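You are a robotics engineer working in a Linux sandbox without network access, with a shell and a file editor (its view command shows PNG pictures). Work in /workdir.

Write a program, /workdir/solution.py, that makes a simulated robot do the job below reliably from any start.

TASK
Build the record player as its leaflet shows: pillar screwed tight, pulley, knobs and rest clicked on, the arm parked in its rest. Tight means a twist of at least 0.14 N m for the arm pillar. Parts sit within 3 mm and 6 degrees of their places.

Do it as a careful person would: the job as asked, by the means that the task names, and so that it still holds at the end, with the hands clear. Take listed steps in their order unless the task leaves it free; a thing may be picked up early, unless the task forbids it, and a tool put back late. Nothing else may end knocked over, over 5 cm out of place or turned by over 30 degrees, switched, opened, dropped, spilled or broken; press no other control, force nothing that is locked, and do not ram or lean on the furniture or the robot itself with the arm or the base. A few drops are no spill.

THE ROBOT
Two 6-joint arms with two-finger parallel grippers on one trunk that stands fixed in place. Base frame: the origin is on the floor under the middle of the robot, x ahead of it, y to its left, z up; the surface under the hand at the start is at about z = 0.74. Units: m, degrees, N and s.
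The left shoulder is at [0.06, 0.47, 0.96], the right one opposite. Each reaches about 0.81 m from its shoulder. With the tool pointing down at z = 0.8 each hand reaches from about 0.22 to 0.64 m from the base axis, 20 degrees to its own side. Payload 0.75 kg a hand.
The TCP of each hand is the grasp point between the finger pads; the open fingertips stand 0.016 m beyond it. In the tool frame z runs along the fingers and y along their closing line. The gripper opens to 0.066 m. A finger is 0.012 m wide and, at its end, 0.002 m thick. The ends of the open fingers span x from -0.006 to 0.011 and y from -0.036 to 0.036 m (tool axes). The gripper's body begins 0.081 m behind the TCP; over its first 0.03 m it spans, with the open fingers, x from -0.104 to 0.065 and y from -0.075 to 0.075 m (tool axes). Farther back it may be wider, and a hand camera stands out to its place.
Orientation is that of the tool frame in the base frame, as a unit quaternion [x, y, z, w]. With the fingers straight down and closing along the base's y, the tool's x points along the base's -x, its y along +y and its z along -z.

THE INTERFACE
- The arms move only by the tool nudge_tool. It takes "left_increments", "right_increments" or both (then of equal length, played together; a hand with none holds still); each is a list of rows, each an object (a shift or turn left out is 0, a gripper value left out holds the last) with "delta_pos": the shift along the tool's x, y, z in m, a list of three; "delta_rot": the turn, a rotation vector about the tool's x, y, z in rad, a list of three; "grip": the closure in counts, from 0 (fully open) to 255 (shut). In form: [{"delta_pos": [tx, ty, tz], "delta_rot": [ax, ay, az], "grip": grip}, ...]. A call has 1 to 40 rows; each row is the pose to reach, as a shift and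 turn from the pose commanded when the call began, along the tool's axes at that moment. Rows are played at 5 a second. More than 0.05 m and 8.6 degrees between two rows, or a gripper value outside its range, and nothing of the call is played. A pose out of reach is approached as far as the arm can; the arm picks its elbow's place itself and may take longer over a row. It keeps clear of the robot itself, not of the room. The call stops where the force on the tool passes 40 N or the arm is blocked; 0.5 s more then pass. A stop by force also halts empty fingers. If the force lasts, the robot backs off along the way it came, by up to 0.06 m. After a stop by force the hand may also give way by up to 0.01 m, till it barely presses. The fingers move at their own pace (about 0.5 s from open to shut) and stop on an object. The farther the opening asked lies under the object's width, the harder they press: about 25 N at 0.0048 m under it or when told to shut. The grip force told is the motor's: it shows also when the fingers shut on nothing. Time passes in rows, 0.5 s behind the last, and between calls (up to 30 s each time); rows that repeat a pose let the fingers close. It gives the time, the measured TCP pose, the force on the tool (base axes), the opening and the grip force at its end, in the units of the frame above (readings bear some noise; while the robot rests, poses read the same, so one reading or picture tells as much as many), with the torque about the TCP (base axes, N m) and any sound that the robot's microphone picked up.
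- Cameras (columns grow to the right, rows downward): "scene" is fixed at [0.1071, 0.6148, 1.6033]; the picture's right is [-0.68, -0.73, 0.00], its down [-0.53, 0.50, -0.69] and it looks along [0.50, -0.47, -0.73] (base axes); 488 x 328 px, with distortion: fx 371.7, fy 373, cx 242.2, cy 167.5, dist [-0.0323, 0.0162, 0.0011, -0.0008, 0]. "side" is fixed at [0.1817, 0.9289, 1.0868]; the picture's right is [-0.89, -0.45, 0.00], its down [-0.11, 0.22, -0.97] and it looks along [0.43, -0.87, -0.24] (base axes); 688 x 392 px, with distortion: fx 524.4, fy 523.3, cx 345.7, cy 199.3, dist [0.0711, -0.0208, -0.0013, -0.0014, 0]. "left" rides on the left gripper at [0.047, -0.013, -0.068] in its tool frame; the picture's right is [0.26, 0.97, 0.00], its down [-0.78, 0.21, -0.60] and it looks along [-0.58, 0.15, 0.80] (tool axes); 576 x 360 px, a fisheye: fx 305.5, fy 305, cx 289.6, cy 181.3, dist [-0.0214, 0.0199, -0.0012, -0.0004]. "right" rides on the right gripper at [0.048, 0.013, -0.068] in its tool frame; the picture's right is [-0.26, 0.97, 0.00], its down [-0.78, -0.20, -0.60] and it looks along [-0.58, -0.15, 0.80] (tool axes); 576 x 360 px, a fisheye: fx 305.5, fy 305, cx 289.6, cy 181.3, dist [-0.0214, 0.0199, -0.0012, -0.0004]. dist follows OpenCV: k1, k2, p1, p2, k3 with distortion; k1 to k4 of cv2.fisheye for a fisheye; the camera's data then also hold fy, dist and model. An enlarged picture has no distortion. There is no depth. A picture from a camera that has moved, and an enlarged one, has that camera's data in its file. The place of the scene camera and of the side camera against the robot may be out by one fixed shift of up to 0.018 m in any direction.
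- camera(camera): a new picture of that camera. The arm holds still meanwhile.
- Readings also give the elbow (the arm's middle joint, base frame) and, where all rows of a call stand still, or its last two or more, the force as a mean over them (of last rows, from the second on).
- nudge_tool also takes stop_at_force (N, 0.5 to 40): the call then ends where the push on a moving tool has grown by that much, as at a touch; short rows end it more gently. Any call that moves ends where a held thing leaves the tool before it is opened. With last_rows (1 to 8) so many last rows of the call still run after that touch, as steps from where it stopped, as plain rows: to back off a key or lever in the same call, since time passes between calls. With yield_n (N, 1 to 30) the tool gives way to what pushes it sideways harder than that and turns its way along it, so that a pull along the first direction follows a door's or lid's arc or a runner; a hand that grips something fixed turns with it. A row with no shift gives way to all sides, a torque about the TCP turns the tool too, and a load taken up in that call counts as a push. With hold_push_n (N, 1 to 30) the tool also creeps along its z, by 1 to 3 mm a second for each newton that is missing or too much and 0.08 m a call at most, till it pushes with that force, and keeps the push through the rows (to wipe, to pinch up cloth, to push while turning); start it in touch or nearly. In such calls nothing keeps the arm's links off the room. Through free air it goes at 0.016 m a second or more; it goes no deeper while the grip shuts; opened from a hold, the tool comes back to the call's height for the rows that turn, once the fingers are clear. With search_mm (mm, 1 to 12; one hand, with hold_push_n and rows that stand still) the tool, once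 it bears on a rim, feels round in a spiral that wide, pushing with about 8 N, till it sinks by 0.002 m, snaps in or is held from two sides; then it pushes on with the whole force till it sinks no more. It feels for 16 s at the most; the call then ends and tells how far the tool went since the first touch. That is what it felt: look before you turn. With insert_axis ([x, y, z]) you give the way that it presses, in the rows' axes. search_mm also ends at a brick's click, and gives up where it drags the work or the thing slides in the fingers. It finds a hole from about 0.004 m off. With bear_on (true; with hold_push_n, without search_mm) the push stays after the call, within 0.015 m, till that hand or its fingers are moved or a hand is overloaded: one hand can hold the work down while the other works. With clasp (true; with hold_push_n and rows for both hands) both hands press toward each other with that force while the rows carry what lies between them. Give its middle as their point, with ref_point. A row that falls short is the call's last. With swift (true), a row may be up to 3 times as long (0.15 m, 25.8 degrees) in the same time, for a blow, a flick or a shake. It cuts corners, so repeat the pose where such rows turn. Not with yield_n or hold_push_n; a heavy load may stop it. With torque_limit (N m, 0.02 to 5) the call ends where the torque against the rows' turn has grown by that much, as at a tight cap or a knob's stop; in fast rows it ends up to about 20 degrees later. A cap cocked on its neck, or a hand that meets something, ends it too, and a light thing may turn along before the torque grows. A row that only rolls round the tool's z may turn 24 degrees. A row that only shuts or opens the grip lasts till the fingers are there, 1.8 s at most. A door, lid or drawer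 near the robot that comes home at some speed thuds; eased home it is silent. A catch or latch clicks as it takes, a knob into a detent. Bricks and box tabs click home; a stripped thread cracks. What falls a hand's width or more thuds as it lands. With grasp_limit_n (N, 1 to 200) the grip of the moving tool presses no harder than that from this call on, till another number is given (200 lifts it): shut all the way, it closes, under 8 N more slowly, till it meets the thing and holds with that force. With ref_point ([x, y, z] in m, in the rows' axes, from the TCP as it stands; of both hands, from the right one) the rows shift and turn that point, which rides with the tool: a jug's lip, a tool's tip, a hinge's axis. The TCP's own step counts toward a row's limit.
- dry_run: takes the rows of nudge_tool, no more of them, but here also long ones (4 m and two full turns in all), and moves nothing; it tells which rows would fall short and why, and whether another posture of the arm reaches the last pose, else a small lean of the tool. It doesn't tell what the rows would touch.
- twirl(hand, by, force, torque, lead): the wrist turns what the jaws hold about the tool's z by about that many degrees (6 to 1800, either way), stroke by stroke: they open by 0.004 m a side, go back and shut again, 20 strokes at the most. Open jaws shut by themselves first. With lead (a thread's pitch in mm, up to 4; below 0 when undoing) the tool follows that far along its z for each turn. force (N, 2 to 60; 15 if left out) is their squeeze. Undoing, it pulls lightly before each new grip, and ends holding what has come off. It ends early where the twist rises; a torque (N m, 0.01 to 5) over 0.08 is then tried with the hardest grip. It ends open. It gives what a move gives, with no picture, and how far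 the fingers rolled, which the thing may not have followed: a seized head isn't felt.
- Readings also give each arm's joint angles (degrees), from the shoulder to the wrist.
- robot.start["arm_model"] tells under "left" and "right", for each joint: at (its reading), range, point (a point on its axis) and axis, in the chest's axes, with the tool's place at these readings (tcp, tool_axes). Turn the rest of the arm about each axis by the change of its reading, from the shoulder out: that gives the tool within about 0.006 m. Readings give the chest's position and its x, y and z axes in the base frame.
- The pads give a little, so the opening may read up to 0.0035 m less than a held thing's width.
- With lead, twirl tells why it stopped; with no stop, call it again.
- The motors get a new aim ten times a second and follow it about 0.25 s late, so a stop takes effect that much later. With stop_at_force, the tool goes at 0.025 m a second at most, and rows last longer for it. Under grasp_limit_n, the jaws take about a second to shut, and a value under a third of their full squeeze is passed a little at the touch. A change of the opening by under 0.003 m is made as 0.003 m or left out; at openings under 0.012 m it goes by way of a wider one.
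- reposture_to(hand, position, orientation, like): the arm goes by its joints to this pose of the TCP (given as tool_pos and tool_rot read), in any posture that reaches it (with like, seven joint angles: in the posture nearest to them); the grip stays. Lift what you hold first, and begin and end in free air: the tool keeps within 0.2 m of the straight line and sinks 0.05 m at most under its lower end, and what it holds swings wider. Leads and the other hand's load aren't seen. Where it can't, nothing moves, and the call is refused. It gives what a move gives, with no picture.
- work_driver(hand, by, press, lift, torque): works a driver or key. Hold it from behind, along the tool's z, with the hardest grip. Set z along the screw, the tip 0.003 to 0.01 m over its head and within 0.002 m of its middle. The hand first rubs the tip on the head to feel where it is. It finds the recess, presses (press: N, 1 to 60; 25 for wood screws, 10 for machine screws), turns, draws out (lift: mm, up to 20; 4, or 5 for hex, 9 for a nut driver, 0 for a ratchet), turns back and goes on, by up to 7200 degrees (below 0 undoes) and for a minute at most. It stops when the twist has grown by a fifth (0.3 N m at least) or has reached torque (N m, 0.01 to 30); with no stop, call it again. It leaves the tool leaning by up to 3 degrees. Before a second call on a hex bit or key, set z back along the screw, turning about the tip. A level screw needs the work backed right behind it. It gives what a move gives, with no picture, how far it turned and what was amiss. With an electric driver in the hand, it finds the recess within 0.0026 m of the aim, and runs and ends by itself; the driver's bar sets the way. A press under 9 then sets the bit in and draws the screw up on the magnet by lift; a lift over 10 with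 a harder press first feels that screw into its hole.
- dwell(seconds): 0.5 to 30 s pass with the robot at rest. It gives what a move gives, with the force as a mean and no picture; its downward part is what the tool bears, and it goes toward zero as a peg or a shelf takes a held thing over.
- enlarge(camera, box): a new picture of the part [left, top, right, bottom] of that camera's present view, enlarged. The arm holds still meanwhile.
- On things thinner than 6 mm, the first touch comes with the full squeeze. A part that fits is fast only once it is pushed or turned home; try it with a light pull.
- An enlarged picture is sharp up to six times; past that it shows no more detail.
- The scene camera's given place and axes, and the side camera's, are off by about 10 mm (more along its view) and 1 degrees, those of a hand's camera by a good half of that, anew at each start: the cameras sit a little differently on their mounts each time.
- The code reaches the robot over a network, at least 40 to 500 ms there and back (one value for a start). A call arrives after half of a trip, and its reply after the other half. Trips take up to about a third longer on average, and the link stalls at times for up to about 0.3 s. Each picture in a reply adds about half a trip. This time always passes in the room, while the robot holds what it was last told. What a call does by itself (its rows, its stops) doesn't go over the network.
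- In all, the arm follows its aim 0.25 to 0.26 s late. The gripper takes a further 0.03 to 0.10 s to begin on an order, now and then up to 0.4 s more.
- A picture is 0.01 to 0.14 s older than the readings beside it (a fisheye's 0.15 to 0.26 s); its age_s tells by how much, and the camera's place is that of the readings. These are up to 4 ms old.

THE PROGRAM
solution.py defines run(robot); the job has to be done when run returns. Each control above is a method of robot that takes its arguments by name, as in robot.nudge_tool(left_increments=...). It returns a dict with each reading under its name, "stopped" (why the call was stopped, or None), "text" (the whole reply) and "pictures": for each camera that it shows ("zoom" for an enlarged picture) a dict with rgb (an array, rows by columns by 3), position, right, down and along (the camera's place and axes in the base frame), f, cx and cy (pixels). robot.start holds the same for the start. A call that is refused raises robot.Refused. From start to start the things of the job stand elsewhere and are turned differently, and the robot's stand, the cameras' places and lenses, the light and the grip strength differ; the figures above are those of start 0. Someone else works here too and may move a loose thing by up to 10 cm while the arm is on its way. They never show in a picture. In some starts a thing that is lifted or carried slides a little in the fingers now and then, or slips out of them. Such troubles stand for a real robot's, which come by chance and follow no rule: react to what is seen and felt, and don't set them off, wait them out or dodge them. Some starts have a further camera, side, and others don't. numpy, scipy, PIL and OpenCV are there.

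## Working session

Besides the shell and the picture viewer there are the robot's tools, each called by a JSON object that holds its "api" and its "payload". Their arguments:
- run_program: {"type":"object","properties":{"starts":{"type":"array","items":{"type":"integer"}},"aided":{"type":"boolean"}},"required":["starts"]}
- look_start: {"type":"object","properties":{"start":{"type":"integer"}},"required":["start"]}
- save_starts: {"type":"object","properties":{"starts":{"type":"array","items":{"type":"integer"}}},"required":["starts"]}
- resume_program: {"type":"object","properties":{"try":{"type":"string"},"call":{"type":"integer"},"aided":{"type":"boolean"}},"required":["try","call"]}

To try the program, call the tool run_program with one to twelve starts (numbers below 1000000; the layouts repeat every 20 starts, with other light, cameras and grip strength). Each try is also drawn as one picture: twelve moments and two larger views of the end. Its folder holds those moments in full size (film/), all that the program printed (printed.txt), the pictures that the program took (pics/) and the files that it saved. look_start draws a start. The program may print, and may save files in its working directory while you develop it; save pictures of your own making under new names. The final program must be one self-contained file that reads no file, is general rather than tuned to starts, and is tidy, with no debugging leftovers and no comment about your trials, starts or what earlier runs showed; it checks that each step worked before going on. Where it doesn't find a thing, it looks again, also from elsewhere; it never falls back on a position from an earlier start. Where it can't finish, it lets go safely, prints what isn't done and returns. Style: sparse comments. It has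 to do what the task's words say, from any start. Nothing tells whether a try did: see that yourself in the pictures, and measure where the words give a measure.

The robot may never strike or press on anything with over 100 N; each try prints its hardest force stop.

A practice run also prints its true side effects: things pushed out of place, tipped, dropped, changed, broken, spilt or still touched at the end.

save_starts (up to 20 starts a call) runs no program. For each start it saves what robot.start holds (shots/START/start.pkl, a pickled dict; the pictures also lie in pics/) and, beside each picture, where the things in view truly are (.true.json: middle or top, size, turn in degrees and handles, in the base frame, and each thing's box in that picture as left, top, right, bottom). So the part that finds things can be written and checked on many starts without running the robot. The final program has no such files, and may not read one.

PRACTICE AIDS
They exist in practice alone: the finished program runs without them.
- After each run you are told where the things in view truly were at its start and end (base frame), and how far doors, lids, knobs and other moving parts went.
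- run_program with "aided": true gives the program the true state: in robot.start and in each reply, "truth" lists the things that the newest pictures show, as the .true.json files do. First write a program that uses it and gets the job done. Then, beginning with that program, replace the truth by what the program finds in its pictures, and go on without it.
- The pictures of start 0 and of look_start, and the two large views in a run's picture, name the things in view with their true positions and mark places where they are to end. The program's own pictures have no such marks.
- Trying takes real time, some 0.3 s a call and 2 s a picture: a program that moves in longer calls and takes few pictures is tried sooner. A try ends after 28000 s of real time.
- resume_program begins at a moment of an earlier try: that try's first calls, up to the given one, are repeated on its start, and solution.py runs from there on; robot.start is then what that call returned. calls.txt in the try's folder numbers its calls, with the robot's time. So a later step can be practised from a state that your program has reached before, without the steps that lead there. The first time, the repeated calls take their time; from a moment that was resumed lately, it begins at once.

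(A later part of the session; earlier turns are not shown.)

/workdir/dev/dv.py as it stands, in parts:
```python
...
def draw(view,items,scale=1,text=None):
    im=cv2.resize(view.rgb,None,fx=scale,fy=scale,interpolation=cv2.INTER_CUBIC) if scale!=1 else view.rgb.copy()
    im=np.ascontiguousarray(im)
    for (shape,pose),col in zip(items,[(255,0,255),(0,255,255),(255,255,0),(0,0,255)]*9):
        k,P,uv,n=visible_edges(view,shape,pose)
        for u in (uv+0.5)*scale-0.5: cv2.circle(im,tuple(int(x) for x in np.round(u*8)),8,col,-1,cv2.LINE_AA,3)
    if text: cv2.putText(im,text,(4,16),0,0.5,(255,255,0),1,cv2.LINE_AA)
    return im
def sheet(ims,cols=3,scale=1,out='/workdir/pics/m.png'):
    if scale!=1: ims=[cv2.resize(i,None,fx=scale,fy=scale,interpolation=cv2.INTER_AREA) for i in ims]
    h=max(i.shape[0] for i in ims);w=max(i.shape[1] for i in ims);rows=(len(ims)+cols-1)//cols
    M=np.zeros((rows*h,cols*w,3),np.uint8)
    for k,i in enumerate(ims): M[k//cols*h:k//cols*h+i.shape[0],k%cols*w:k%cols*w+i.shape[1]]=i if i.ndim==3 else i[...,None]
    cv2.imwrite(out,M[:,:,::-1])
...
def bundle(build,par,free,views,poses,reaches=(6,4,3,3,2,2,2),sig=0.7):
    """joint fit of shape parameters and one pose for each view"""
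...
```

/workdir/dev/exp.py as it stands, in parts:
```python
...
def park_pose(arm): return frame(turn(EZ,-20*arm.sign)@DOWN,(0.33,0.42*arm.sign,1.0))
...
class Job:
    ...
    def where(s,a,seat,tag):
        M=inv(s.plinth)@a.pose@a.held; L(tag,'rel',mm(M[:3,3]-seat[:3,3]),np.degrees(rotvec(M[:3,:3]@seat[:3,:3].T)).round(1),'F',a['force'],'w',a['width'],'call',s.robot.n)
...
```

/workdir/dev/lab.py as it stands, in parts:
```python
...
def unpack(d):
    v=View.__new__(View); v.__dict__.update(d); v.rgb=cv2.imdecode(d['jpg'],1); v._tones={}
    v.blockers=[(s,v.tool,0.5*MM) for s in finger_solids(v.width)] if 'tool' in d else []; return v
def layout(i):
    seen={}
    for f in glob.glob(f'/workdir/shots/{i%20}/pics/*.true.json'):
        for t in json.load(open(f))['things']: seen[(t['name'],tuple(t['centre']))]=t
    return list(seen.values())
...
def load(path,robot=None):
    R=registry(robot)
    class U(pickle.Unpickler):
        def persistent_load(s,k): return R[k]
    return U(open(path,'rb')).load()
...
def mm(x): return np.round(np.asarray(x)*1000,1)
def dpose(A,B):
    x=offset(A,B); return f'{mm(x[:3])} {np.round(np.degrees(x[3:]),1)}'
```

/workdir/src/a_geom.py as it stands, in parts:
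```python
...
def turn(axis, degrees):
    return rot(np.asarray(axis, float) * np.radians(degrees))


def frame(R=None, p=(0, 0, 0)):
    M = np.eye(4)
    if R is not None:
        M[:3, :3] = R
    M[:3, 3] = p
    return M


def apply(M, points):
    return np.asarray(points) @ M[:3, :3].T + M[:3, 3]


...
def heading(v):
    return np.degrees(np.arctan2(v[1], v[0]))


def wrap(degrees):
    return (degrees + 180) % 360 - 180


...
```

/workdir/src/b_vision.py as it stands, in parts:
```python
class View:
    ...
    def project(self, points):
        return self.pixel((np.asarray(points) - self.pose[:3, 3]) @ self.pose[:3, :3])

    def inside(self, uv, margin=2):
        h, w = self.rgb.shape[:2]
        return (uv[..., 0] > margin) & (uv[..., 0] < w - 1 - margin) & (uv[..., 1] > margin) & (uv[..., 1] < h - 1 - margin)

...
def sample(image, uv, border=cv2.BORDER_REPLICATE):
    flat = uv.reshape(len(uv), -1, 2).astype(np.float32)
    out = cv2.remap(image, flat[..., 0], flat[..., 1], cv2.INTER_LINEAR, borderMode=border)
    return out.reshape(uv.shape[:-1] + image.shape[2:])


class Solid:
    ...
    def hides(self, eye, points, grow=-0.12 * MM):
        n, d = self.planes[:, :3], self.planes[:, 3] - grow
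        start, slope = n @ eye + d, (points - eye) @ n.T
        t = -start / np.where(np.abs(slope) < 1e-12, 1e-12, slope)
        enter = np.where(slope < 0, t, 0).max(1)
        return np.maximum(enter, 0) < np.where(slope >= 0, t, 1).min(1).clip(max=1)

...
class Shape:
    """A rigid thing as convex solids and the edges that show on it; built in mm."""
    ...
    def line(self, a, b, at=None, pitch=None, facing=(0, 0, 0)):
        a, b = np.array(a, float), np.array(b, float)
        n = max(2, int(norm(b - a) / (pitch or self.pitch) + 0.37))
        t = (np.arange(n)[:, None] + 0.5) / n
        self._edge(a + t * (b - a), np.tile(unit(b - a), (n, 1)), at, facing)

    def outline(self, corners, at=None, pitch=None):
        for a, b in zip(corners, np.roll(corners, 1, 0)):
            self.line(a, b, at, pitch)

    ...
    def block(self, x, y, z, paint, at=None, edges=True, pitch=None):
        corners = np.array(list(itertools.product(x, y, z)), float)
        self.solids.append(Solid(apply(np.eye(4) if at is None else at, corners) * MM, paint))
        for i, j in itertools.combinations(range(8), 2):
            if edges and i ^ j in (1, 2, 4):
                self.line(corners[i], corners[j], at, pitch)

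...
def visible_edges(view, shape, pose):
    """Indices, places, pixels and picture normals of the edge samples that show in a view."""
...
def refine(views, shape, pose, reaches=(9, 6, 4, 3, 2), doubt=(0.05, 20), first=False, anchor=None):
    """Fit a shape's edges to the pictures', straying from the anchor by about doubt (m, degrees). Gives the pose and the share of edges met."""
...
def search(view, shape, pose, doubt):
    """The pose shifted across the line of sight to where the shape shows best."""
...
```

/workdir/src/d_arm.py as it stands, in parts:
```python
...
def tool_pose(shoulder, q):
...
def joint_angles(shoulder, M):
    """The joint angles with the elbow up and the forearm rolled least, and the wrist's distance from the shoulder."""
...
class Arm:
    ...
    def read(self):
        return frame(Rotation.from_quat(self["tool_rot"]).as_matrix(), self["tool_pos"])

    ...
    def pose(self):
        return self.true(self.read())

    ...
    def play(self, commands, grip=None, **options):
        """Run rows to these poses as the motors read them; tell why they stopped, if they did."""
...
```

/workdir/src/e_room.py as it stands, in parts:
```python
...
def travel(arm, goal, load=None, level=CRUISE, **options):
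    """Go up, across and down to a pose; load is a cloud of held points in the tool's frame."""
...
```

```bash
cd /workdir; cat dev/s8.py | head -20; python - <<'E'
exec(open('/workdir/dev/lab.py').read())
D=pickle.load(open('runs/007_start20/data.pkl','rb')); print(type(D), D.keys() if hasattr(D,'keys') else len(D))
for k,v in (D.items() if hasattr(D,'items') else []):
    print(k,type(v),len(v) if hasattr(v,'__len__') else '')
for i in range(20):
    T=layout(i); b=[t for t in T if t['name']=='green work board']
    if not b: continue
    b=b[0]; B=frame(turn(EZ,b['yaw']),b['centre'])
    print(i,b['centre'],b['size'],b['yaw'],[(t['name'][:8],mm(apply(inv(B),t['centre']))[:2].round().tolist(),round(wrap(t['yaw']-b['yaw'])),t['tilt']) for t in T if t['name'] not in('green work board','control knob','motor pulley','idler wheel','player plinth','arm pillar','turntable platter','pickup head')])
E
```

```text
exec(open('/workdir/dev/exp.py').read())
np.set_printoptions(precision=2)
for st,tags in ((10,('press',)),(0,('drag',)),(12,('drag',)),(10,('settle',))):
    R=[r for r in pickle.load(open(f'runs/010_start{st}/rec.pkl','rb')) if r[0] in tags]; X=[];Y=[]
    for tag,side,C,M,F,T,sl,mf,ja in R:
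        sh=np.array([0.06,0.47*(1 if side=='left' else -1),0.96]); q=joint_angles(sh,M)[0]; qc=joint_angles(sh,C)[0]
        X.append(np.radians(q-qc)); Y.append(jacobian(sh,q,np.zeros(3)).T@np.r_[F,T])
    X=np.array(X);Y=np.array(Y)
    if tags==('press',):
        for x,y in zip(X,Y): print(np.degrees(x),y)
    elif tags==('drag',):
        for x,y in list(zip(X,Y))[-22:-10]: print(np.degrees(x),y)
    else:
        dX=np.diff(X,axis=0); dY=np.diff(Y,axis=0); k=np.abs(dX).max(1)<0.025
        print('K',(dY[k]*dY[k]).sum(0)/(dX[k]*dY[k]).sum(0),(dY[k]*dX[k]).sum(0)/(dX[k]*dX[k]).sum(0),'tau sd',Y.std(0),'max',np.percentile(np.abs(Y),95,axis=0))
    print()
<class 'dict'> dict_keys(['log', 'things', 'truth', 'plinth', 'cal'])
log <class 'list'> 55
things <class 'list'> 10
truth <class 'dict'> 11
plinth <class 'numpy.ndarray'> 4
cal <class 'dict'> 2
0 [0.585, 0.04, 0.754] [0.86, 0.33, 0.029] -90.0 [('tone arm', [288.0, 58.0], -170, 3), ('balance ', [350.0, 30.0], 0, 90), ('arm rest', [438.0, 58.0], 0, 71)]
1 [0.566, -0.067, 0.754] [0.86, 0.33, 0.029] -89.0 [('tone arm', [176.0, 142.0], 160, 90), ('balance ', [350.0, 32.0], 0, 90), ('arm rest', [76.0, 91.0], -81, 90)]
2 [0.585, -0.06, 0.754] [0.86, 0.33, 0.029] -90.0 [('tone arm', [230.0, 95.0], -177, 10), ('balance ', [350.0, 30.0], 0, 90), ('arm rest', [252.0, -149.0], -15, 90)]
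5 [0.615, 0.019, 0.754] [0.86, 0.33, 0.029] -90.0 [('tone arm', [359.0, -110.0], 178, 9), ('balance ', [351.0, 28.0], 0, 90), ('arm rest', [323.0, -59.0], -153, 90)]
6 [0.535, 0.14, 0.754] [0.86, 0.33, 0.029] -90.0 [('tone arm', [20.0, 158.0], 143, 14), ('balance ', [350.0, 30.0], 0, 90), ('arm rest', [382.0, 96.0], -52, 90)]
7 [0.535, -0.01, 0.754] [0.86, 0.33, 0.029] -90.0 [('tone arm', [274.0, 89.0], -8, 3), ('balance ', [350.0, 30.0], 0, 90), ('arm rest', [268.0, -150.0], -174, 90)]
8 [0.577, 0.013, 0.754] [0.86, 0.33, 0.029] -90.0 [('tone arm', [213.0, 112.0], 63, 2), ('balance ', [350.0, 28.0], 0, 90), ('arm rest', [302.0, -142.0], -40, 90)]
9 [0.553, 0.068, 0.754] [0.86, 0.33, 0.029] -89.0 [('tone arm', [362.0, -103.0], -113, 9), ('balance ', [351.0, 29.0], 0, 90), ('arm rest', [240.0, 97.0], -132, 90)]
10 [0.518, 0.015, 0.754] [0.86, 0.33, 0.029] -91.0 [('tone arm', [256.0, 86.0], 23, 3), ('balance ', [350.0, 33.0], 0, 90), ('arm rest', [348.0, -144.0], 20, 90)]
11 [0.535, 0.09, 0.754] [0.86, 0.33, 0.029] -90.0 [('tone arm', [238.0, -131.0], -115, 90), ('balance ', [350.0, 30.0], 0, 90), ('arm rest', [119.0, -157.0], -86, 90)]
12 [0.543, -0.061, 0.754] [0.86, 0.33, 0.029] -96.0 [('tone arm', [229.0, 84.0], 169, 9), ('balance ', [350.0, 33.0], 0, 90), ('arm rest', [393.0, 80.0], 55, 90)]
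13 [0.585, -0.01, 0.754] [0.86, 0.33, 0.029] -90.0 [('tone arm', [255.0, 129.0], -24, 9), ('balance ', [350.0, 30.0], 0, 90), ('arm rest', [241.0, -143.0], -44, 90)]
14 [0.564, 0.006, 0.754] [0.86, 0.33, 0.029] -92.0 [('tone arm', [411.0, 125.0], 117, 14), ('balance ', [350.0, 28.0], 0, 90), ('arm rest', [206.0, 130.0], -45, 90)]
15 [0.566, 0.058, 0.754] [0.86, 0.33, 0.029] -89.0 [('tone arm', [183.0, 13.0], 22, 9), ('balance ', [350.0, 32.0], 0, 90), ('arm rest', [305.0, 58.0], 157, 90)]
16 [0.524, 0.071, 0.754] [0.86, 0.33, 0.029] -91.0 [('tone arm', [275.0, -44.0], 171, 1), ('balance ', [350.0, 32.0], 0, 90), ('arm rest', [149.0, 34.0], -55, 90), ('record p', [-304.0, 274.0], 1, 0)]
17 [0.55, -0.046, 0.754] [0.86, 0.33, 0.029] -93.0 [('tone arm', [104.0, -122.0], -54, 90), ('balance ', [350.0, 29.0], 0, 90), ('arm rest', [33.0, -128.0], 60, 90)]
18 [0.531, -0.008, 0.754] [0.86, 0.33, 0.029] -90.0 [('tone arm', [293.0, -23.0], -104, 9), ('balance ', [350.0, 30.0], 0, 90), ('arm rest', [450.0, 30.0], -6, 90)]
19 [0.535, -0.01, 0.754] [0.86, 0.33, 0.029] -90.0 [('tone arm', [370.0, 141.0], -140, 14), ('balance ', [350.0, 30.0], 0, 90), ('arm rest', [225.0, -25.0], 176, 90)]
```

```bash
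cd /workdir; python - <<'E'
exec(open('/workdir/dev/lab.py').read())
D=pickle.load(open('runs/007_start20/data.pkl','rb'))
print([(l[0],l[1]) if isinstance(l,tuple) else type(l) for l in D['log']][:55]); l=D['log'][0]; print([type(x) for x in l]); print(D['things'][0]); print(D['cal'])
E
```

```text
[('cal', 'left'), ('cal', 'left'), ('cal', 'left'), ('cal', 'left'), ('cal', 'left'), ('cal', 'left'), ('cal', 'right'), ('cal', 'right'), ('cal', 'right'), ('cal', 'right'), ('cal', 'right'), ('cal', 'right'), ('survey', 'left'), ('spot8', 'left'), ('spot9', 'left'), ('survey', 'left'), ('survey', 'left'), ('survey', 'left'), ('spot0', 'left'), ('spot5', 'left'), ('spot8', 'left'), ('survey', 'left'), ('survey', 'left'), ('near0', 'left'), ('near0', 'left'), ('near1', 'left'), ('near1', 'left'), ('near5', 'left'), ('near5', 'left'), ('near8', 'left'), ('near8', 'left'), ('near9', 'left'), ('near9', 'left'), ('survey', 'right'), ('survey', 'right'), ('spot7', 'right'), ('survey', 'right'), ('spot2', 'right'), ('spot3', 'right'), ('spot6', 'right'), ('spot7', 'right'), ('survey', 'right'), ('spot4', 'right'), ('survey', 'right'), ('survey', 'right'), ('near2', 'right'), ('near2', 'right'), ('near3', 'right'), ('near3', 'right'), ('near4', 'right'), ('near4', 'right'), ('near6', 'right'), ('near6', 'right'), ('near7', 'right'), ('near7', 'right')]
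[<class 'str'>, <class 'str'>, <class 'dict'>]
{'name': 'idler wheel', 'centre': [0.507, 0.289, 0.755], 'size': [0.036, 0.035, 0.011], 'yaw': 61.0, 'tilt': 0, 'foot_top_z': [0.75, 0.761]}
{'left': (array([-0.   ,  0.396,  1.233, -1.023, -1.944, -0.441]), array([ 0.002,  0.002,  0.005, -0.003,  0.   , -0.006]), array([[ 0.26 , -0.773, -0.578,  0.043],
       [ 0.966,  0.21 ,  0.153, -0.009],
       [ 0.003, -0.598,  0.801, -0.066],
       [ 0.   ,  0.   ,  0.   ,  1.   ]])), 'right': (array([ 0.,  0., -0.,  0., -0., -0.]), array([-0.002,  0.002,  0.007,  0.011, -0.009,  0.016]), array([[-0.275, -0.778, -0.565,  0.042],
       [ 0.961, -0.224, -0.16 ,  0.009],
       [-0.002, -0.587,  0.809, -0.063],
       [ 0.   ,  0.   ,  0.   ,  1.   ]]))}
```

```bash
cd /workdir; python - <<'E'
exec(open('/workdir/dev/lab.py').read())
ims=[]
for n in range(20,29):
    D=pickle.load(open(f'runs/007_start{n}/data.pkl','rb'))
    V=[unpack(l[2]) for l in D['log'] if l[0]=='survey']
    print(n,len(V),V[0].rgb.shape,V[0].focal,{k:np.round(v[0],1).tolist() for k,v in D['cal'].items()})
    ims+= [V[i].rgb for i in (1,len(V)//2+2)]
sheet(ims,6,0.58)
E
```

```text
20 12 (576, 576, 3) [394. 394.] {'left': [-0.0, 0.4, 1.2, -1.0, -1.9, -0.4], 'right': [0.0, 0.0, -0.0, 0.0, -0.0, -0.0]}
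21 12 (576, 576, 3) [394. 394.] {'left': [1.9, -0.6, 0.5, -4.4, 2.4, 3.7], 'right': [-0.5, -0.4, 0.2, 3.3, -0.2, -1.1]}
22 12 (576, 576, 3) [394. 394.] {'left': [-0.3, 0.6, -0.9, -0.3, 0.0, -3.0], 'right': [0.4, 0.1, 0.2, -2.1, -0.0, 2.1]}
23 12 (576, 576, 3) [394. 394.] {'left': [-1.4, 0.2, 0.5, 1.3, -3.0, 0.7], 'right': [0.0, 0.3, 0.1, -2.8, 1.1, -1.3]}
24 12 (576, 576, 3) [394. 394.] {'left': [0.5, 0.2, -0.4, -2.6, 0.3, -0.6], 'right': [1.5, 0.3, 0.3, -4.8, -0.0, -0.6]}
25 12 (576, 576, 3) [394. 394.] {'left': [-0.6, -0.2, -0.2, 0.8, -1.2, -5.1], 'right': [0.4, -0.1, -0.5, -1.5, -0.5, -2.2]}
26 12 (576, 576, 3) [394. 394.] {'left': [1.0, 0.1, 0.3, 1.4, 2.9, -1.2], 'right': [1.6, 0.3, -0.2, -0.4, -3.6, 2.5]}
27 12 (576, 576, 3) [394. 394.] {'left': [-0.3, 0.5, -0.3, 2.8, 2.3, -2.6], 'right': [-0.5, 0.1, -0.8, 3.7, 0.2, 3.7]}
28 12 (576, 576, 3) [394. 394.] {'left': [0.1, -0.6, 0.2, -1.5, -0.9, 0.2], 'right': [-1.2, -0.3, -0.0, 1.8, 1.9, -0.0]}
```

View /workdir/pics/m.png

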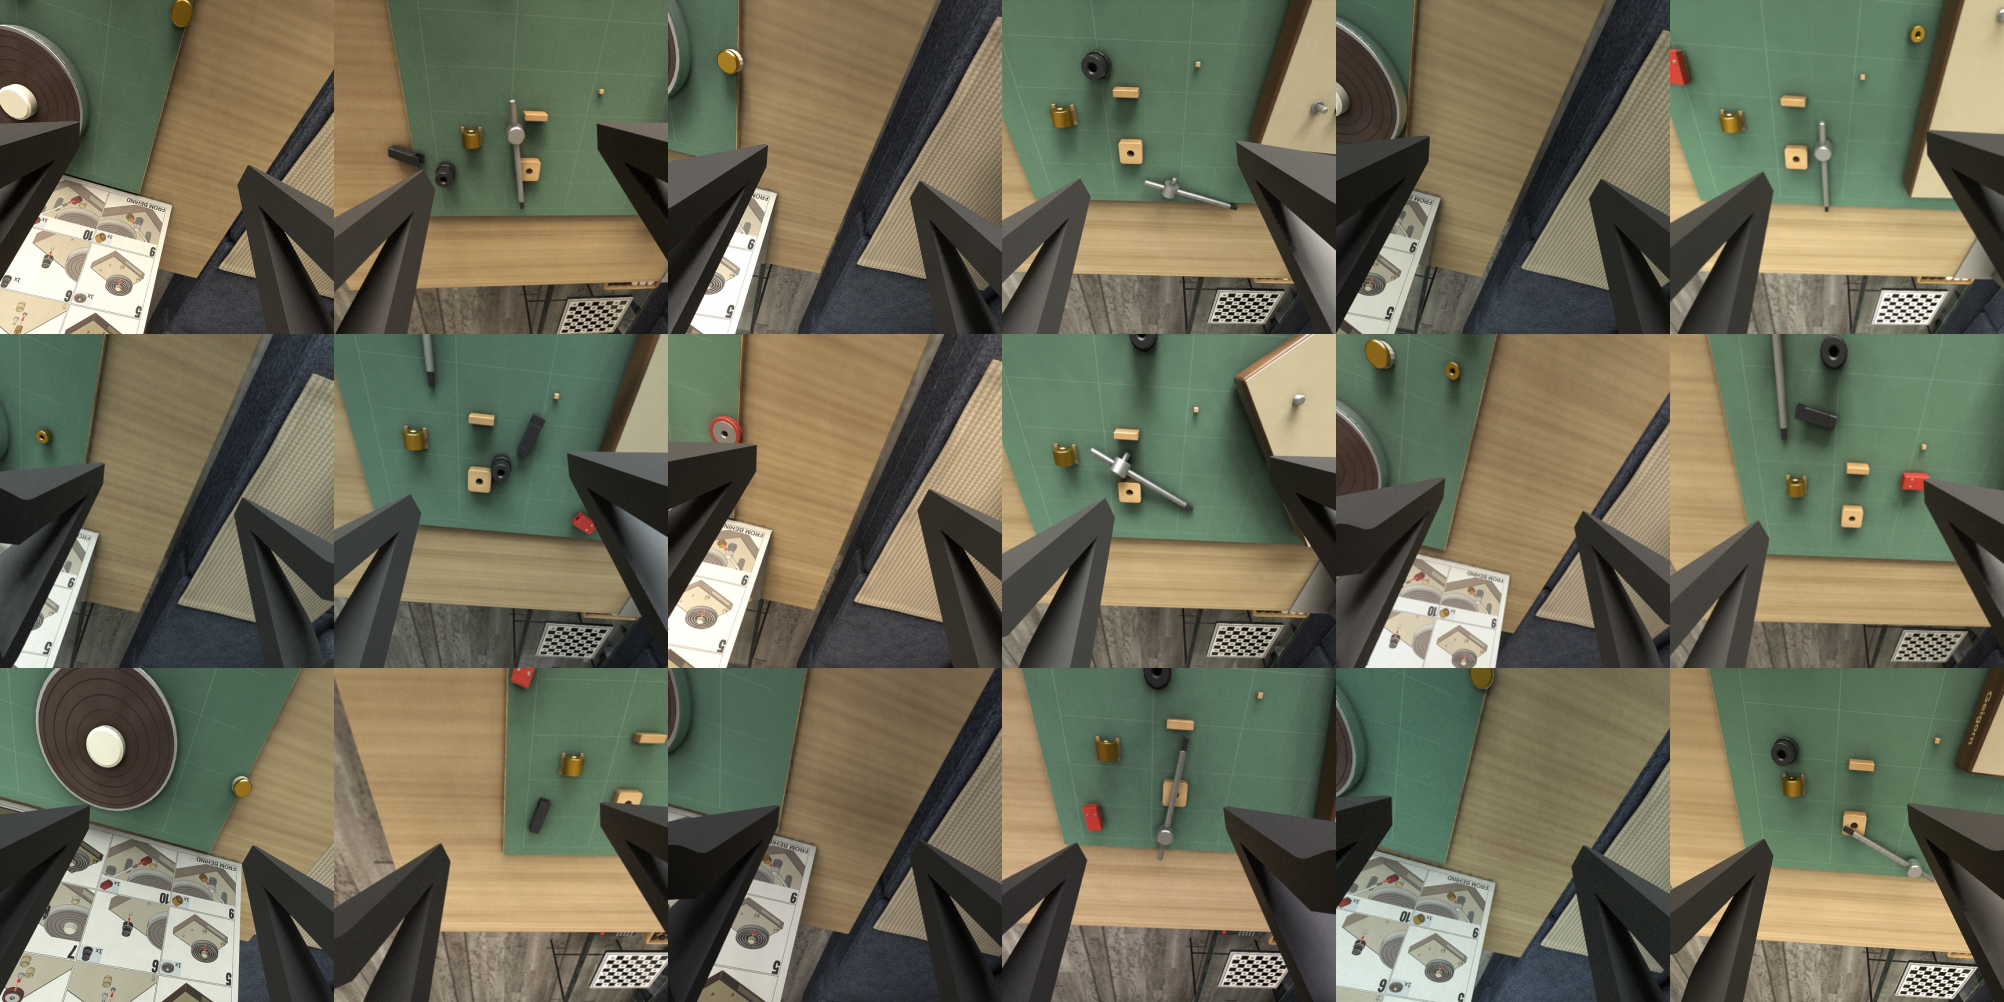

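```bash
cd /workdir; cat > dev/b1.py <<'E'
exec(open('/workdir/dev/lab.py').read())
def board_rim():
    s=Shape(6); s.outline([(-430,-165,0),(430,-165,0),(430,165,0),(-430,165,0)]); return s
def fx(p):
    s=Shape(1.5)
    for k in 'abcde':
        x,y,a,b,h=[p[k+j] for j in 'xyabh']; s.block((x-a,x+a),(y-b,y+b),(0,h),'wood')
    return s
par=dict(ax=270,ay=80,aa=12,ab=12,ah=19,bx=270,by=5,ba=14,bb=4,bh=17,cx=180,cy=-15,ca=2.5,cb=2.5,ch=8,dx=339,dy=30,da=2,db=12,dh=5,ex=361,ey=30,ea=2,eb=12,eh=5)
ims=[];VV=[];MM_=[]
for n in (21,22,25,28):
    D=pickle.load(open(f'runs/007_start{n}/data.pkl','rb')); b=[t for t in layout(n) if t['name']=='green work board'][0]
    V=[unpack(l[2]) for l in D['log'] if l[1]=='right' and (l[0]=='survey' or l[0][:4] in('near','spot'))]
    B=frame(turn(EZ,b['yaw']),(*b['centre'][:2],0.75)); S=[unpack(l[2]) for l in D['log'] if l[1]=='right' and l[0]=='survey']
    B2,met=refine(S,board_rim(),B,(20,14,9,6,4,3),(0.02,1)); print(n,met,dpose(B,B2))
    g=np.stack(np.meshgrid(np.arange(150,400,0.5),np.arange(120,-50,-0.5)),-1)
    for h in (0,19):
        P=apply(B2,np.dstack([g,np.full(g.shape[:2],h)])*MM); acc=[]
        for v in S:
            uv=v.project(P); ok=v.inside(uv)
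            for so,pl,gr in v.blockers: ok&=~so.hides(apply(inv(pl),v.pose[:3,3]),apply(inv(pl),P).reshape(-1,3),0.002).reshape(ok.shape)
            acc.append(np.where(ok[...,None],sample(v.rgb,uv).astype(float),np.nan))
        im=np.nan_to_num(np.nanmedian(acc,0)).astype(np.uint8)
        for x in range(150,400,50): cv2.line(im,((x-150)*2,0),((x-150)*2,8),(255,255,0)); cv2.putText(im,str(x),((x-150)*2,20),0,0.4,(255,255,0))
        for y in range(-50,120,50): cv2.line(im,(0,(120-y)*2),(8,(120-y)*2),(255,255,0)); cv2.putText(im,str(y),(10,(120-y)*2),0,0.4,(255,255,0))
        ims.append(im)
    VV.append(V); MM_.append(B2)
sheet(ims[:4],2)
pickle.dump(MM_,open('dev/b1.pkl','wb'))
E
python dev/b1.py 2>&1 | grep -v Warn
```

```text
  im=np.nan_to_num(np.nanmedian(acc,0)).astype(np.uint8)
21 0.6275842351517926 [-3.4 -4.1  6.2] [-0.   1.3  0.9]
22 0.8172684133154633 [ 2.5 -0.1  0.3] [-1.   0.5 -0.2]
25 0.7716238155422308 [2.9 6.1 2.9] [ 0.5 -0.1 -0.6]
28 0.824546432961463 [ 3.5 -0.3  2.9] [-0.1  0.  -0.9]
```

View /workdir/pics/m.png

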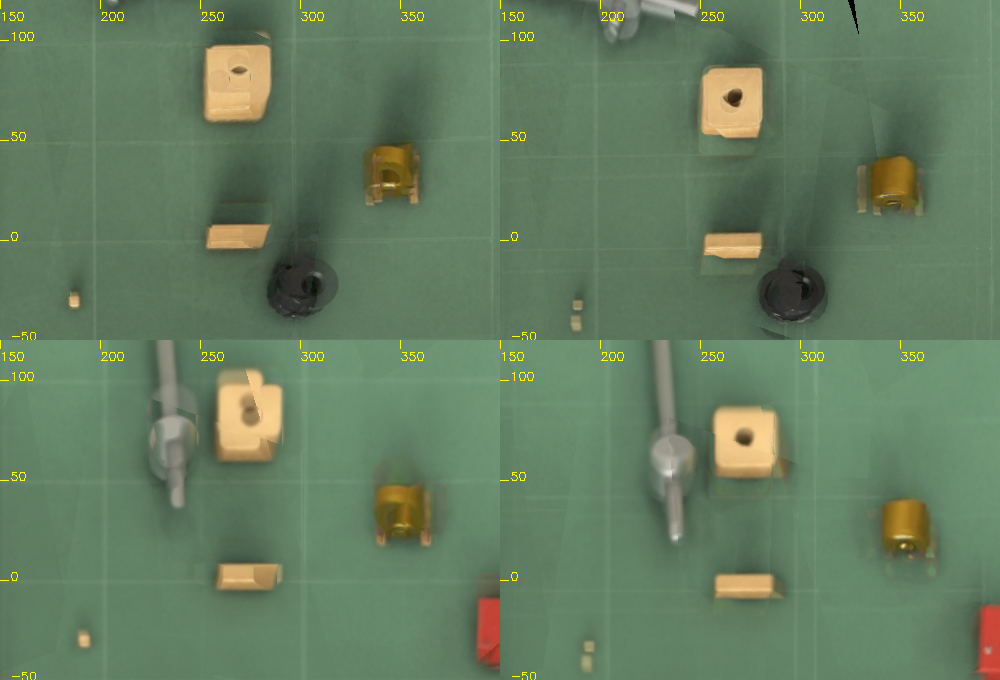

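```bash
cd /workdir; cat > dev/b2.py <<'E'
exec(open('/workdir/dev/lab.py').read())
def fx(p):
    s=Shape(1.5)
    for k in 'abcde':
        x,y,a,b,h=[p[k+j] for j in 'xyabh']; s.block((x-a,x+a),(y-b,y+b),(0,h),'wood')
    return s
par=dict(ax=270,ay=75,aa=14,ab=14,ah=17,bx=270,by=0,ba=14,bb=4,bh=14,cx=190,cy=-30,ca=2.5,cb=2.5,ch=6,dx=338,dy=30,da=2,db=12,dh=5,ex=362,ey=30,ea=2,eb=12,eh=5)
B=pickle.load(open('dev/b1.pkl','rb')); VV=[];PP=[]
for n,M in zip((21,22,25,28),B):
    D=pickle.load(open(f'runs/007_start{n}/data.pkl','rb'))
    for l in D['log']:
        if l[1]=='right' and l[0][:4] in('near',):
            v=unpack(l[2]); k=visible_edges(v,fx(par),M)[0]
            if len(k)>200:
                P,met=refine([v],fx(par),search(v,fx(par),M,0.012),(10,8,6,4,3),(0.004,1))
                print(n,l[0],len(k),round(met,2))
                if met>0.4: VV.append(v);PP.append(P)
par,PP=bundle(fx,par,[k for k in par if k not in('bx','by','ax')],VV,PP,(9,8,6,5,4,3,3),sig=1.5)
sheet([draw(v,[(fx(par),P)]) for v,P in list(zip(VV,PP))[:6]],3,0.8)
E
python dev/b2.py
```

```text
22 near2 231 0.61
25 near2 300 0.68
ay=76.22(0.87) aa=14.96(0.18) ab=14.95(0.20) ah=14.11(0.26) ba=13.82(0.21) bb=3.55(0.07) bh=18.82(0.35) cx=191.68(1.05) cy=-30.25(0.82) ca=2.63(0.33) cb=2.15(0.30) ch=5.55(0.58) dx=337.82(0.73) dy=31.48(0.59) da=1.90(0.17) db=11.52(0.58) dh=2.29(0.42) ex=362.00(1.50) ey=30.00(1.50) ea=2.00(1.50) eb=12.00(1.50) eh=5.00(1.50)
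```

View /workdir/pics/m.png

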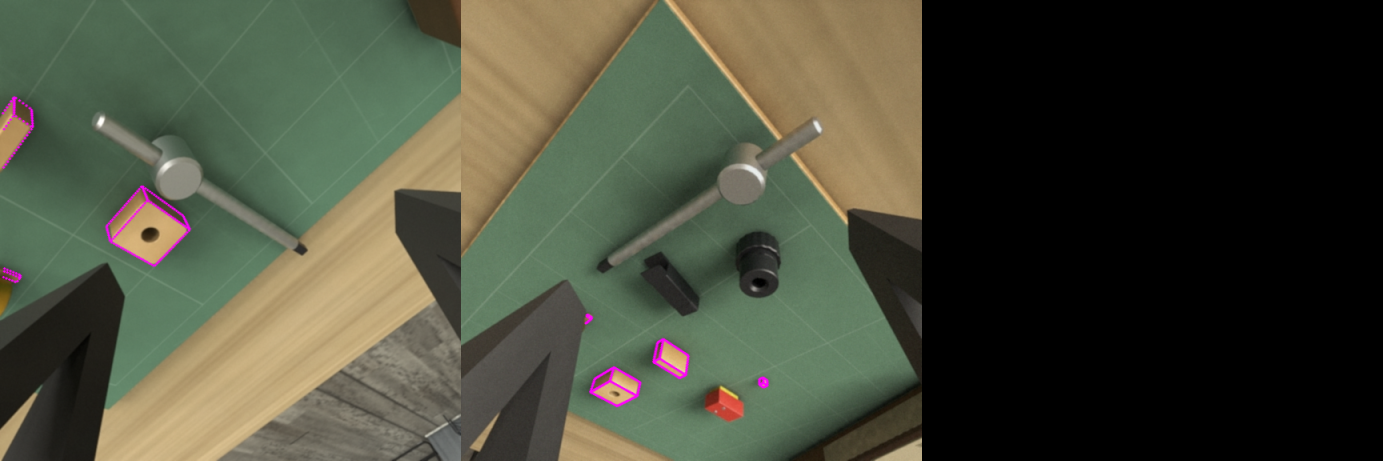

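```bash
cd /workdir; cat > solution.py <<'E'
exec(open('/workdir/dev/exp.py').read())
def run(robot):
    R=dict(robot.start); rec=[]; rng=np.random.default_rng(0)
    for side,p,tilt in(('left',(0.42,0.12,0.9),5),('right',(0.55,-0.1,0.9),25),('right',(0.33,-0.3,0.9),0)):
        a=Arm(robot,side,R); p=np.array(p); P=frame(turn(EZ,heading(p-a.shoulder))@turn(EY,-tilt)@DOWN,p)
        if len(rec)>120: a.command=last
        travel(a,P); q0=joint_angles(a.shoulder,a.command)[0]
        def go(tag,qs):
            a.play([tool_pose(a.shoulder,q0+q) for q in qs]); rec.append((side,tuple(p),tag,np.array(qs[-1])+np.zeros(6),joint_angles(a.shoulder,a.read())[0]-q0,a['force'],a['torque'],R['t']))
        A=np.array([0.5,1.2,0.9,0.7,0.7,0.7])
        for k in list(range(0,9))+list(range(7,-9,-1))+list(range(-7,9)): go('tri',[A*k/8])
        for mode in range(3):
            for i in range(7):
                c=rng.uniform(-1,1,6)*0.5; B=np.array([0.15,0.6,0.4,0.25,0.25,0.2])*1.5
                if mode==0: rows=[c+B*s*(1-k/8) for k,s in enumerate([1,-1]*4) for _ in range(2)]
                if mode==1: rows=[c+B*s*1.3*(1-k/16) for k,s in enumerate([1,-1]*8)]
                if mode==2: rows=[c-B*1.5]*2+[c-B*0.7]
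                go('d%d'%mode,rows+[c])
        travel(a,park_pose(a)); last=a.command
    pickle.dump(rec,open('rec.pkl','wb'))
E
```

```text
(no output)
```

{"api": "run_program", "payload": {"starts": [0,2,6,7], "aided": true}}

```text
start 0: the program ran to its end; ended at 334 s after 192 calls; force stops 0; side effects: none; picture: runs/016_start0/film.png
truly, at the start (base frame, m): player plinth middle [0.576, 0.053, 0.779], turned -174.0 degrees; idler wheel middle [0.507, 0.289, 0.755], turned 61.0 degrees; turntable platter middle [0.64, 0.3, 0.77], turned -90.0 degrees; tone arm middle [0.643, -0.248, 0.764], turned 100.0 degrees; balance weight middle [0.615, -0.31, 0.762], turned -90.0 degrees; pickup head middle [0.421, -0.281, 0.759], turned -164.0 degrees; motor pulley middle [0.452, 0.328, 0.757], turned 115.0 degrees; arm pillar middle [0.665, -0.347, 0.766], turned 151.0 degrees; arm rest middle [0.643, -0.398, 0.755], turned -90.0 degrees; control knob middle [0.462, 0.385, 0.758], turned -155.0 degrees; control knob middle [0.503, 0.463, 0.758], turned 14.0 degrees; green work board middle [0.585, 0.04, 0.754], turned -90.0 degrees
truly, at the end (base frame, m): player plinth middle [0.576, 0.053, 0.779], turned -174.0 degrees; idler wheel middle [0.507, 0.289, 0.755], turned 61.0 degrees; turntable platter middle [0.64, 0.3, 0.77], turned -90.0 degrees; tone arm middle [0.643, -0.248, 0.764], turned 100.0 degrees; balance weight middle [0.615, -0.31, 0.762], turned -90.0 degrees; pickup head middle [0.421, -0.281, 0.759], turned -164.0 degrees; motor pulley middle [0.452, 0.328, 0.757], turned 115.0 degrees; arm pillar middle [0.665, -0.347, 0.766], turned 151.0 degrees; arm rest middle [0.643, -0.398, 0.755], turned -90.0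 degrees; control knob middle [0.462, 0.385, 0.758], turned -155.0 degrees; control knob middle [0.503, 0.463, 0.758], turned 14.0 degrees

start 2: the program ran to its end; ended at 368 s after 192 calls; force stops 0; side effects: none; picture: runs/016_start2/film.png
truly, at the start (base frame, m): player plinth middle [0.571, -0.079, 0.779], turned -178.0 degrees; idler wheel middle [0.544, 0.146, 0.755], turned 113.0 degrees; turntable platter middle [0.631, 0.294, 0.77], turned -59.0 degrees; tone arm middle [0.68, -0.29, 0.759], turned 93.0 degrees; balance weight middle [0.615, -0.41, 0.762], turned -90.0 degrees; pickup head middle [0.557, -0.457, 0.759], turned -93.0 degrees; motor pulley middle [0.511, -0.199, 0.757], turned -170.0 degrees; arm pillar middle [0.38, -0.387, 0.752], turned 112.0 degrees; arm rest middle [0.436, -0.312, 0.757], turned -105.0 degrees; control knob middle [0.474, 0.264, 0.758], turned -73.0 degrees; control knob middle [0.395, 0.063, 0.751], turned -92.0 degrees; green work board middle [0.585, -0.06, 0.754], turned -90.0 degrees
truly, at the end (base frame, m): player plinth middle [0.571, -0.079, 0.779], turned -178.0 degrees; idler wheel middle [0.544, 0.146, 0.755], turned 113.0 degrees; turntable platter middle [0.631, 0.294, 0.77], turned -59.0 degrees; tone arm middle [0.68, -0.29, 0.759], turned 93.0 degrees; balance weight middle [0.615, -0.41, 0.762], turned -90.0 degrees; pickup head middle [0.557, -0.457, 0.759], turned -93.0 degrees; motor pulley middle [0.511, -0.199, 0.757], turned -170.0 degrees; arm pillar middle [0.38, -0.387, 0.752], turned 112.0 degrees; arm rest middle [0.436, -0.312, 0.757], turned -105.0 degrees; control knob middle [0.474, 0.264, 0.758], turned -73.0 degrees; control knob middle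 [0.395, 0.063, 0.751], turned -92.0 degrees

start 6: the program ran to its end; ended at 365 s after 192 calls; force stops 0; side effects: none; picture: runs/016_start6/film.png
truly, at the start (base frame, m): player plinth middle [0.411, 0.149, 0.777], turned -4.0 degrees; idler wheel middle [0.43, 0.543, 0.755], turned -5.0 degrees; turntable platter middle [0.59, 0.4, 0.77], turned -90.0 degrees; tone arm middle [0.693, 0.12, 0.756], turned 53.0 degrees; balance weight middle [0.565, -0.21, 0.762], turned -90.0 degrees; pickup head middle [0.476, -0.273, 0.759], turned 71.0 degrees; motor pulley middle [0.46, 0.438, 0.757], turned -145.0 degrees; arm pillar middle [0.59, -0.025, 0.766], turned 67.0 degrees; arm rest middle [0.631, -0.242, 0.757], turned -142.0 degrees; control knob middle [0.59, 0.565, 0.758], turned -125.0 degrees; control knob middle [0.36, 0.35, 0.751], turned 85.0 degrees; green work board middle [0.535, 0.14, 0.754], turned -90.0 degrees
truly, at the end (base frame, m): player plinth middle [0.411, 0.149, 0.777], turned -4.0 degrees; idler wheel middle [0.43, 0.543, 0.755], turned -5.0 degrees; turntable platter middle [0.59, 0.4, 0.77], turned -90.0 degrees; tone arm middle [0.693, 0.12, 0.756], turned 53.0 degrees; balance weight middle [0.565, -0.21, 0.762], turned -90.0 degrees; pickup head middle [0.476, -0.273, 0.759], turned 71.0 degrees; motor pulley middle [0.46, 0.438, 0.757], turned -145.0 degrees; arm pillar middle [0.59, -0.025, 0.766], turned 67.0 degrees; arm rest middle [0.631, -0.242, 0.757], turned -142.0 degrees; control knob middle [0.59, 0.565, 0.758], turned -125.0 degrees; control knob middle [0.36, 0.35, 0.751], turned 85.0 degrees; green work board middle [0.535, 0.14, 0.754], turned -90.0 degrees

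start 7: the program ran to its end; ended at 325 s after 192 calls; force stops 0; side effects: none; picture: runs/016_start7/film.png
truly, at the start (base frame, m): player plinth middle [0.544, -0.012, 0.779], turned -164.0 degrees; idler wheel middle [0.394, 0.395, 0.755], turned -154.0 degrees; turntable platter middle [0.572, 0.234, 0.77], turned -73.0 degrees; tone arm middle [0.624, -0.284, 0.764], turned -98.0 degrees; balance weight middle [0.565, -0.36, 0.762], turned -90.0 degrees; pickup head middle [0.647, -0.386, 0.759], turned -83.0 degrees; motor pulley middle [0.362, 0.079, 0.746], turned -90.0 degrees; arm pillar middle [0.494, -0.305, 0.766], turned 123.0 degrees; arm rest middle [0.385, -0.278, 0.757], turned 96.0 degrees; control knob middle [0.418, 0.282, 0.758], turned 18.0 degrees; control knob middle [0.358, 0.182, 0.753], turned 16.0 degrees; green work board middle [0.535, -0.01, 0.754], turned -90.0 degrees
truly, at the end (base frame, m): player plinth middle [0.544, -0.012, 0.779], turned -164.0 degrees; idler wheel middle [0.394, 0.395, 0.755], turned -154.0 degrees; turntable platter middle [0.572, 0.234, 0.77], turned -73.0 degrees; tone arm middle [0.624, -0.284, 0.764], turned -98.0 degrees; balance weight middle [0.565, -0.36, 0.762], turned -90.0 degrees; pickup head middle [0.647, -0.386, 0.759], turned -83.0 degrees; motor pulley middle [0.362, 0.079, 0.746], turned -90.0 degrees; arm pillar middle [0.494, -0.305, 0.766], turned 123.0 degrees; arm rest middle [0.385, -0.278, 0.757], turned 96.0 degrees; control knob middle [0.418, 0.282, 0.758], turned 18.0 degrees; control knob middle [0.358, 0.182, 0.753], turned 16.0 degrees
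```

```bash
cd /workdir; cat > dev/c1.py <<'E'
exec(open('/workdir/dev/lab.py').read())
np.set_printoptions(precision=2)
im=np.full((4*3*110,6*260,3),255,np.uint8); row=0
for n in (0,2,6,7):
    rec=pickle.load(open(f'runs/016_start{n}/rec.pkl','rb'))
    for p in dict.fromkeys(r[1] for r in rec):
        T=[r for r in rec if r[1]==p and r[2]=='tri']; c=np.array([r[3] for r in T]); q=np.array([r[4] for r in T]); lag=c-q
        up,dn=lag[-3:].mean(0),lag[22:25].mean(0); out=f'{n} {T[0][0]:5} B {(up-dn)/2} sag {(up+dn)/2}'
        for m in ('d0','d1','d2'):
            e=np.array([r[3]-r[4] for r in rec if r[1]==p and r[2]==m]); out+=f' {m} {e.std(0)}'
        print(out)
        for j in range(6):
            pts=np.c_[130+j*260+c[:,j]*100,55+row*110+(lag[:,j]-(up+dn)[j]/2)*-70].astype(np.int32); cv2.polylines(im,[pts],False,(0,0,200))
            for x in pts: cv2.circle(im,tuple(map(int,x)),2,(200,0,0),-1)
        row+=1
sheet([im],1,0.75)
E
python dev/c1.py
```

```text
0 left  B [0.09 0.95 0.09 0.07 0.21 0.15] sag [ 0.   -0.64  0.35  0.03 -0.44  0.08] d0 [0.04 0.08 0.27 0.11 0.23 0.15] d1 [0.08 0.26 0.13 0.06 0.14 0.1 ] d2 [0.12 0.09 0.21 0.1  0.14 0.21]
0 right B [0.14 1.02 0.13 0.02 0.16 0.04] sag [ 0.02 -0.39  0.09 -0.29 -0.21  0.14] d0 [0.08 0.16 0.21 0.12 0.25 0.13] d1 [0.07 0.27 0.14 0.12 0.15 0.15] d2 [0.1  0.29 0.36 0.22 0.24 0.3 ]
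0 right B [ 0.12  0.55  0.35 -0.01  0.12  0.04] sag [ 0.09  0.22 -0.19 -0.39  0.26  0.17] d0 [0.08 0.09 0.07 0.06 0.1  0.1 ] d1 [0.08 0.06 0.09 0.13 0.07 0.14] d2 [0.08 0.08 0.15 0.13 0.13 0.17]
2 left  B [0.19 0.89 0.22 0.03 0.24 0.25] sag [-0.07 -0.28 -0.01  0.38 -0.03 -0.22] d0 [0.04 0.08 0.1  0.12 0.08 0.08] d1 [0.07 0.25 0.09 0.08 0.18 0.08] d2 [0.06 0.1  0.15 0.09 0.1  0.2 ]
2 right B [ 0.18  1.03 -0.12 -0.01  0.32  0.28] sag [-0.05 -0.7   0.23  0.25 -0.38 -0.03] d0 [0.05 0.21 0.17 0.14 0.23 0.2 ] d1 [0.04 0.28 0.1  0.15 0.16 0.27] d2 [0.07 0.24 0.22 0.19 0.17 0.16]
2 right B [ 0.08  0.62  0.27  0.23  0.03 -0.05] sag [-0.11  0.1   0.04  0.16 -0.17 -0.22] d0 [0.06 0.1  0.11 0.06 0.09 0.14] d1 [0.07 0.08 0.08 0.09 0.08 0.24] d2 [0.07 0.05 0.04 0.14 0.12 0.19]
6 left  B [ 0.1   0.9   0.08  0.13  0.25 -0.01] sag [ 0.05 -0.76  0.27 -0.45 -0.26  0.09] d0 [0.05 0.13 0.21 0.13 0.13 0.09] d1 [0.06 0.25 0.11 0.08 0.1  0.12] d2 [0.05 0.1  0.08 0.08 0.11 0.11]
6 right B [0.2  1.01 0.08 0.04 0.24 0.1 ] sag [-0.03 -1.17 -0.12  0.97 -0.24 -0.24] d0 [0.06 0.16 0.25 0.08 0.25 0.1 ] d1 [0.06 0.25 0.17 0.13 0.18 0.16] d2 [0.09 0.23 0.2  0.14 0.19 0.18]
6 right B [0.13 0.58 0.29 0.11 0.06 0.08] sag [-0.1  -0.41 -0.16  0.94 -0.15 -0.61] d0 [0.08 0.08 0.09 0.09 0.05 0.21] d1 [0.08 0.11 0.09 0.08 0.17 0.2 ] d2 [0.11 0.08 0.11 0.12 0.1  0.16]
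7 left  B [0.06 0.91 0.23 0.15 0.07 0.11] sag [-0.04 -0.41  0.15  0.26 -0.12 -0.14] d0 [0.04 0.11 0.13 0.11 0.15 0.08] d1 [0.07 0.19 0.21 0.03 0.22 0.1 ] d2 [0.09 0.08 0.09 0.15 0.13 0.17]
7 right B [ 0.13  1.04 -0.01 -0.02  0.16  0.19] sag [-0.06 -0.57  0.02 -0.35 -0.2  -0.07] d0 [0.1  0.18 0.16 0.11 0.15 0.16] d1 [0.09 0.25 0.27 0.15 0.21 0.2 ] d2 [0.1  0.16 0.22 0.18 0.16 0.23]
7 right B [0.09 0.69 0.2  0.06 0.17 0.25] sag [-0.1   0.08 -0.12 -0.52 -0.    0.09] d0 [0.07 0.07 0.11 0.1  0.12 0.14] d1 [0.06 0.07 0.1  0.11 0.09 0.19] d2 [0.05 0.09 0.13 0.06 0.12 0.1 ]
```

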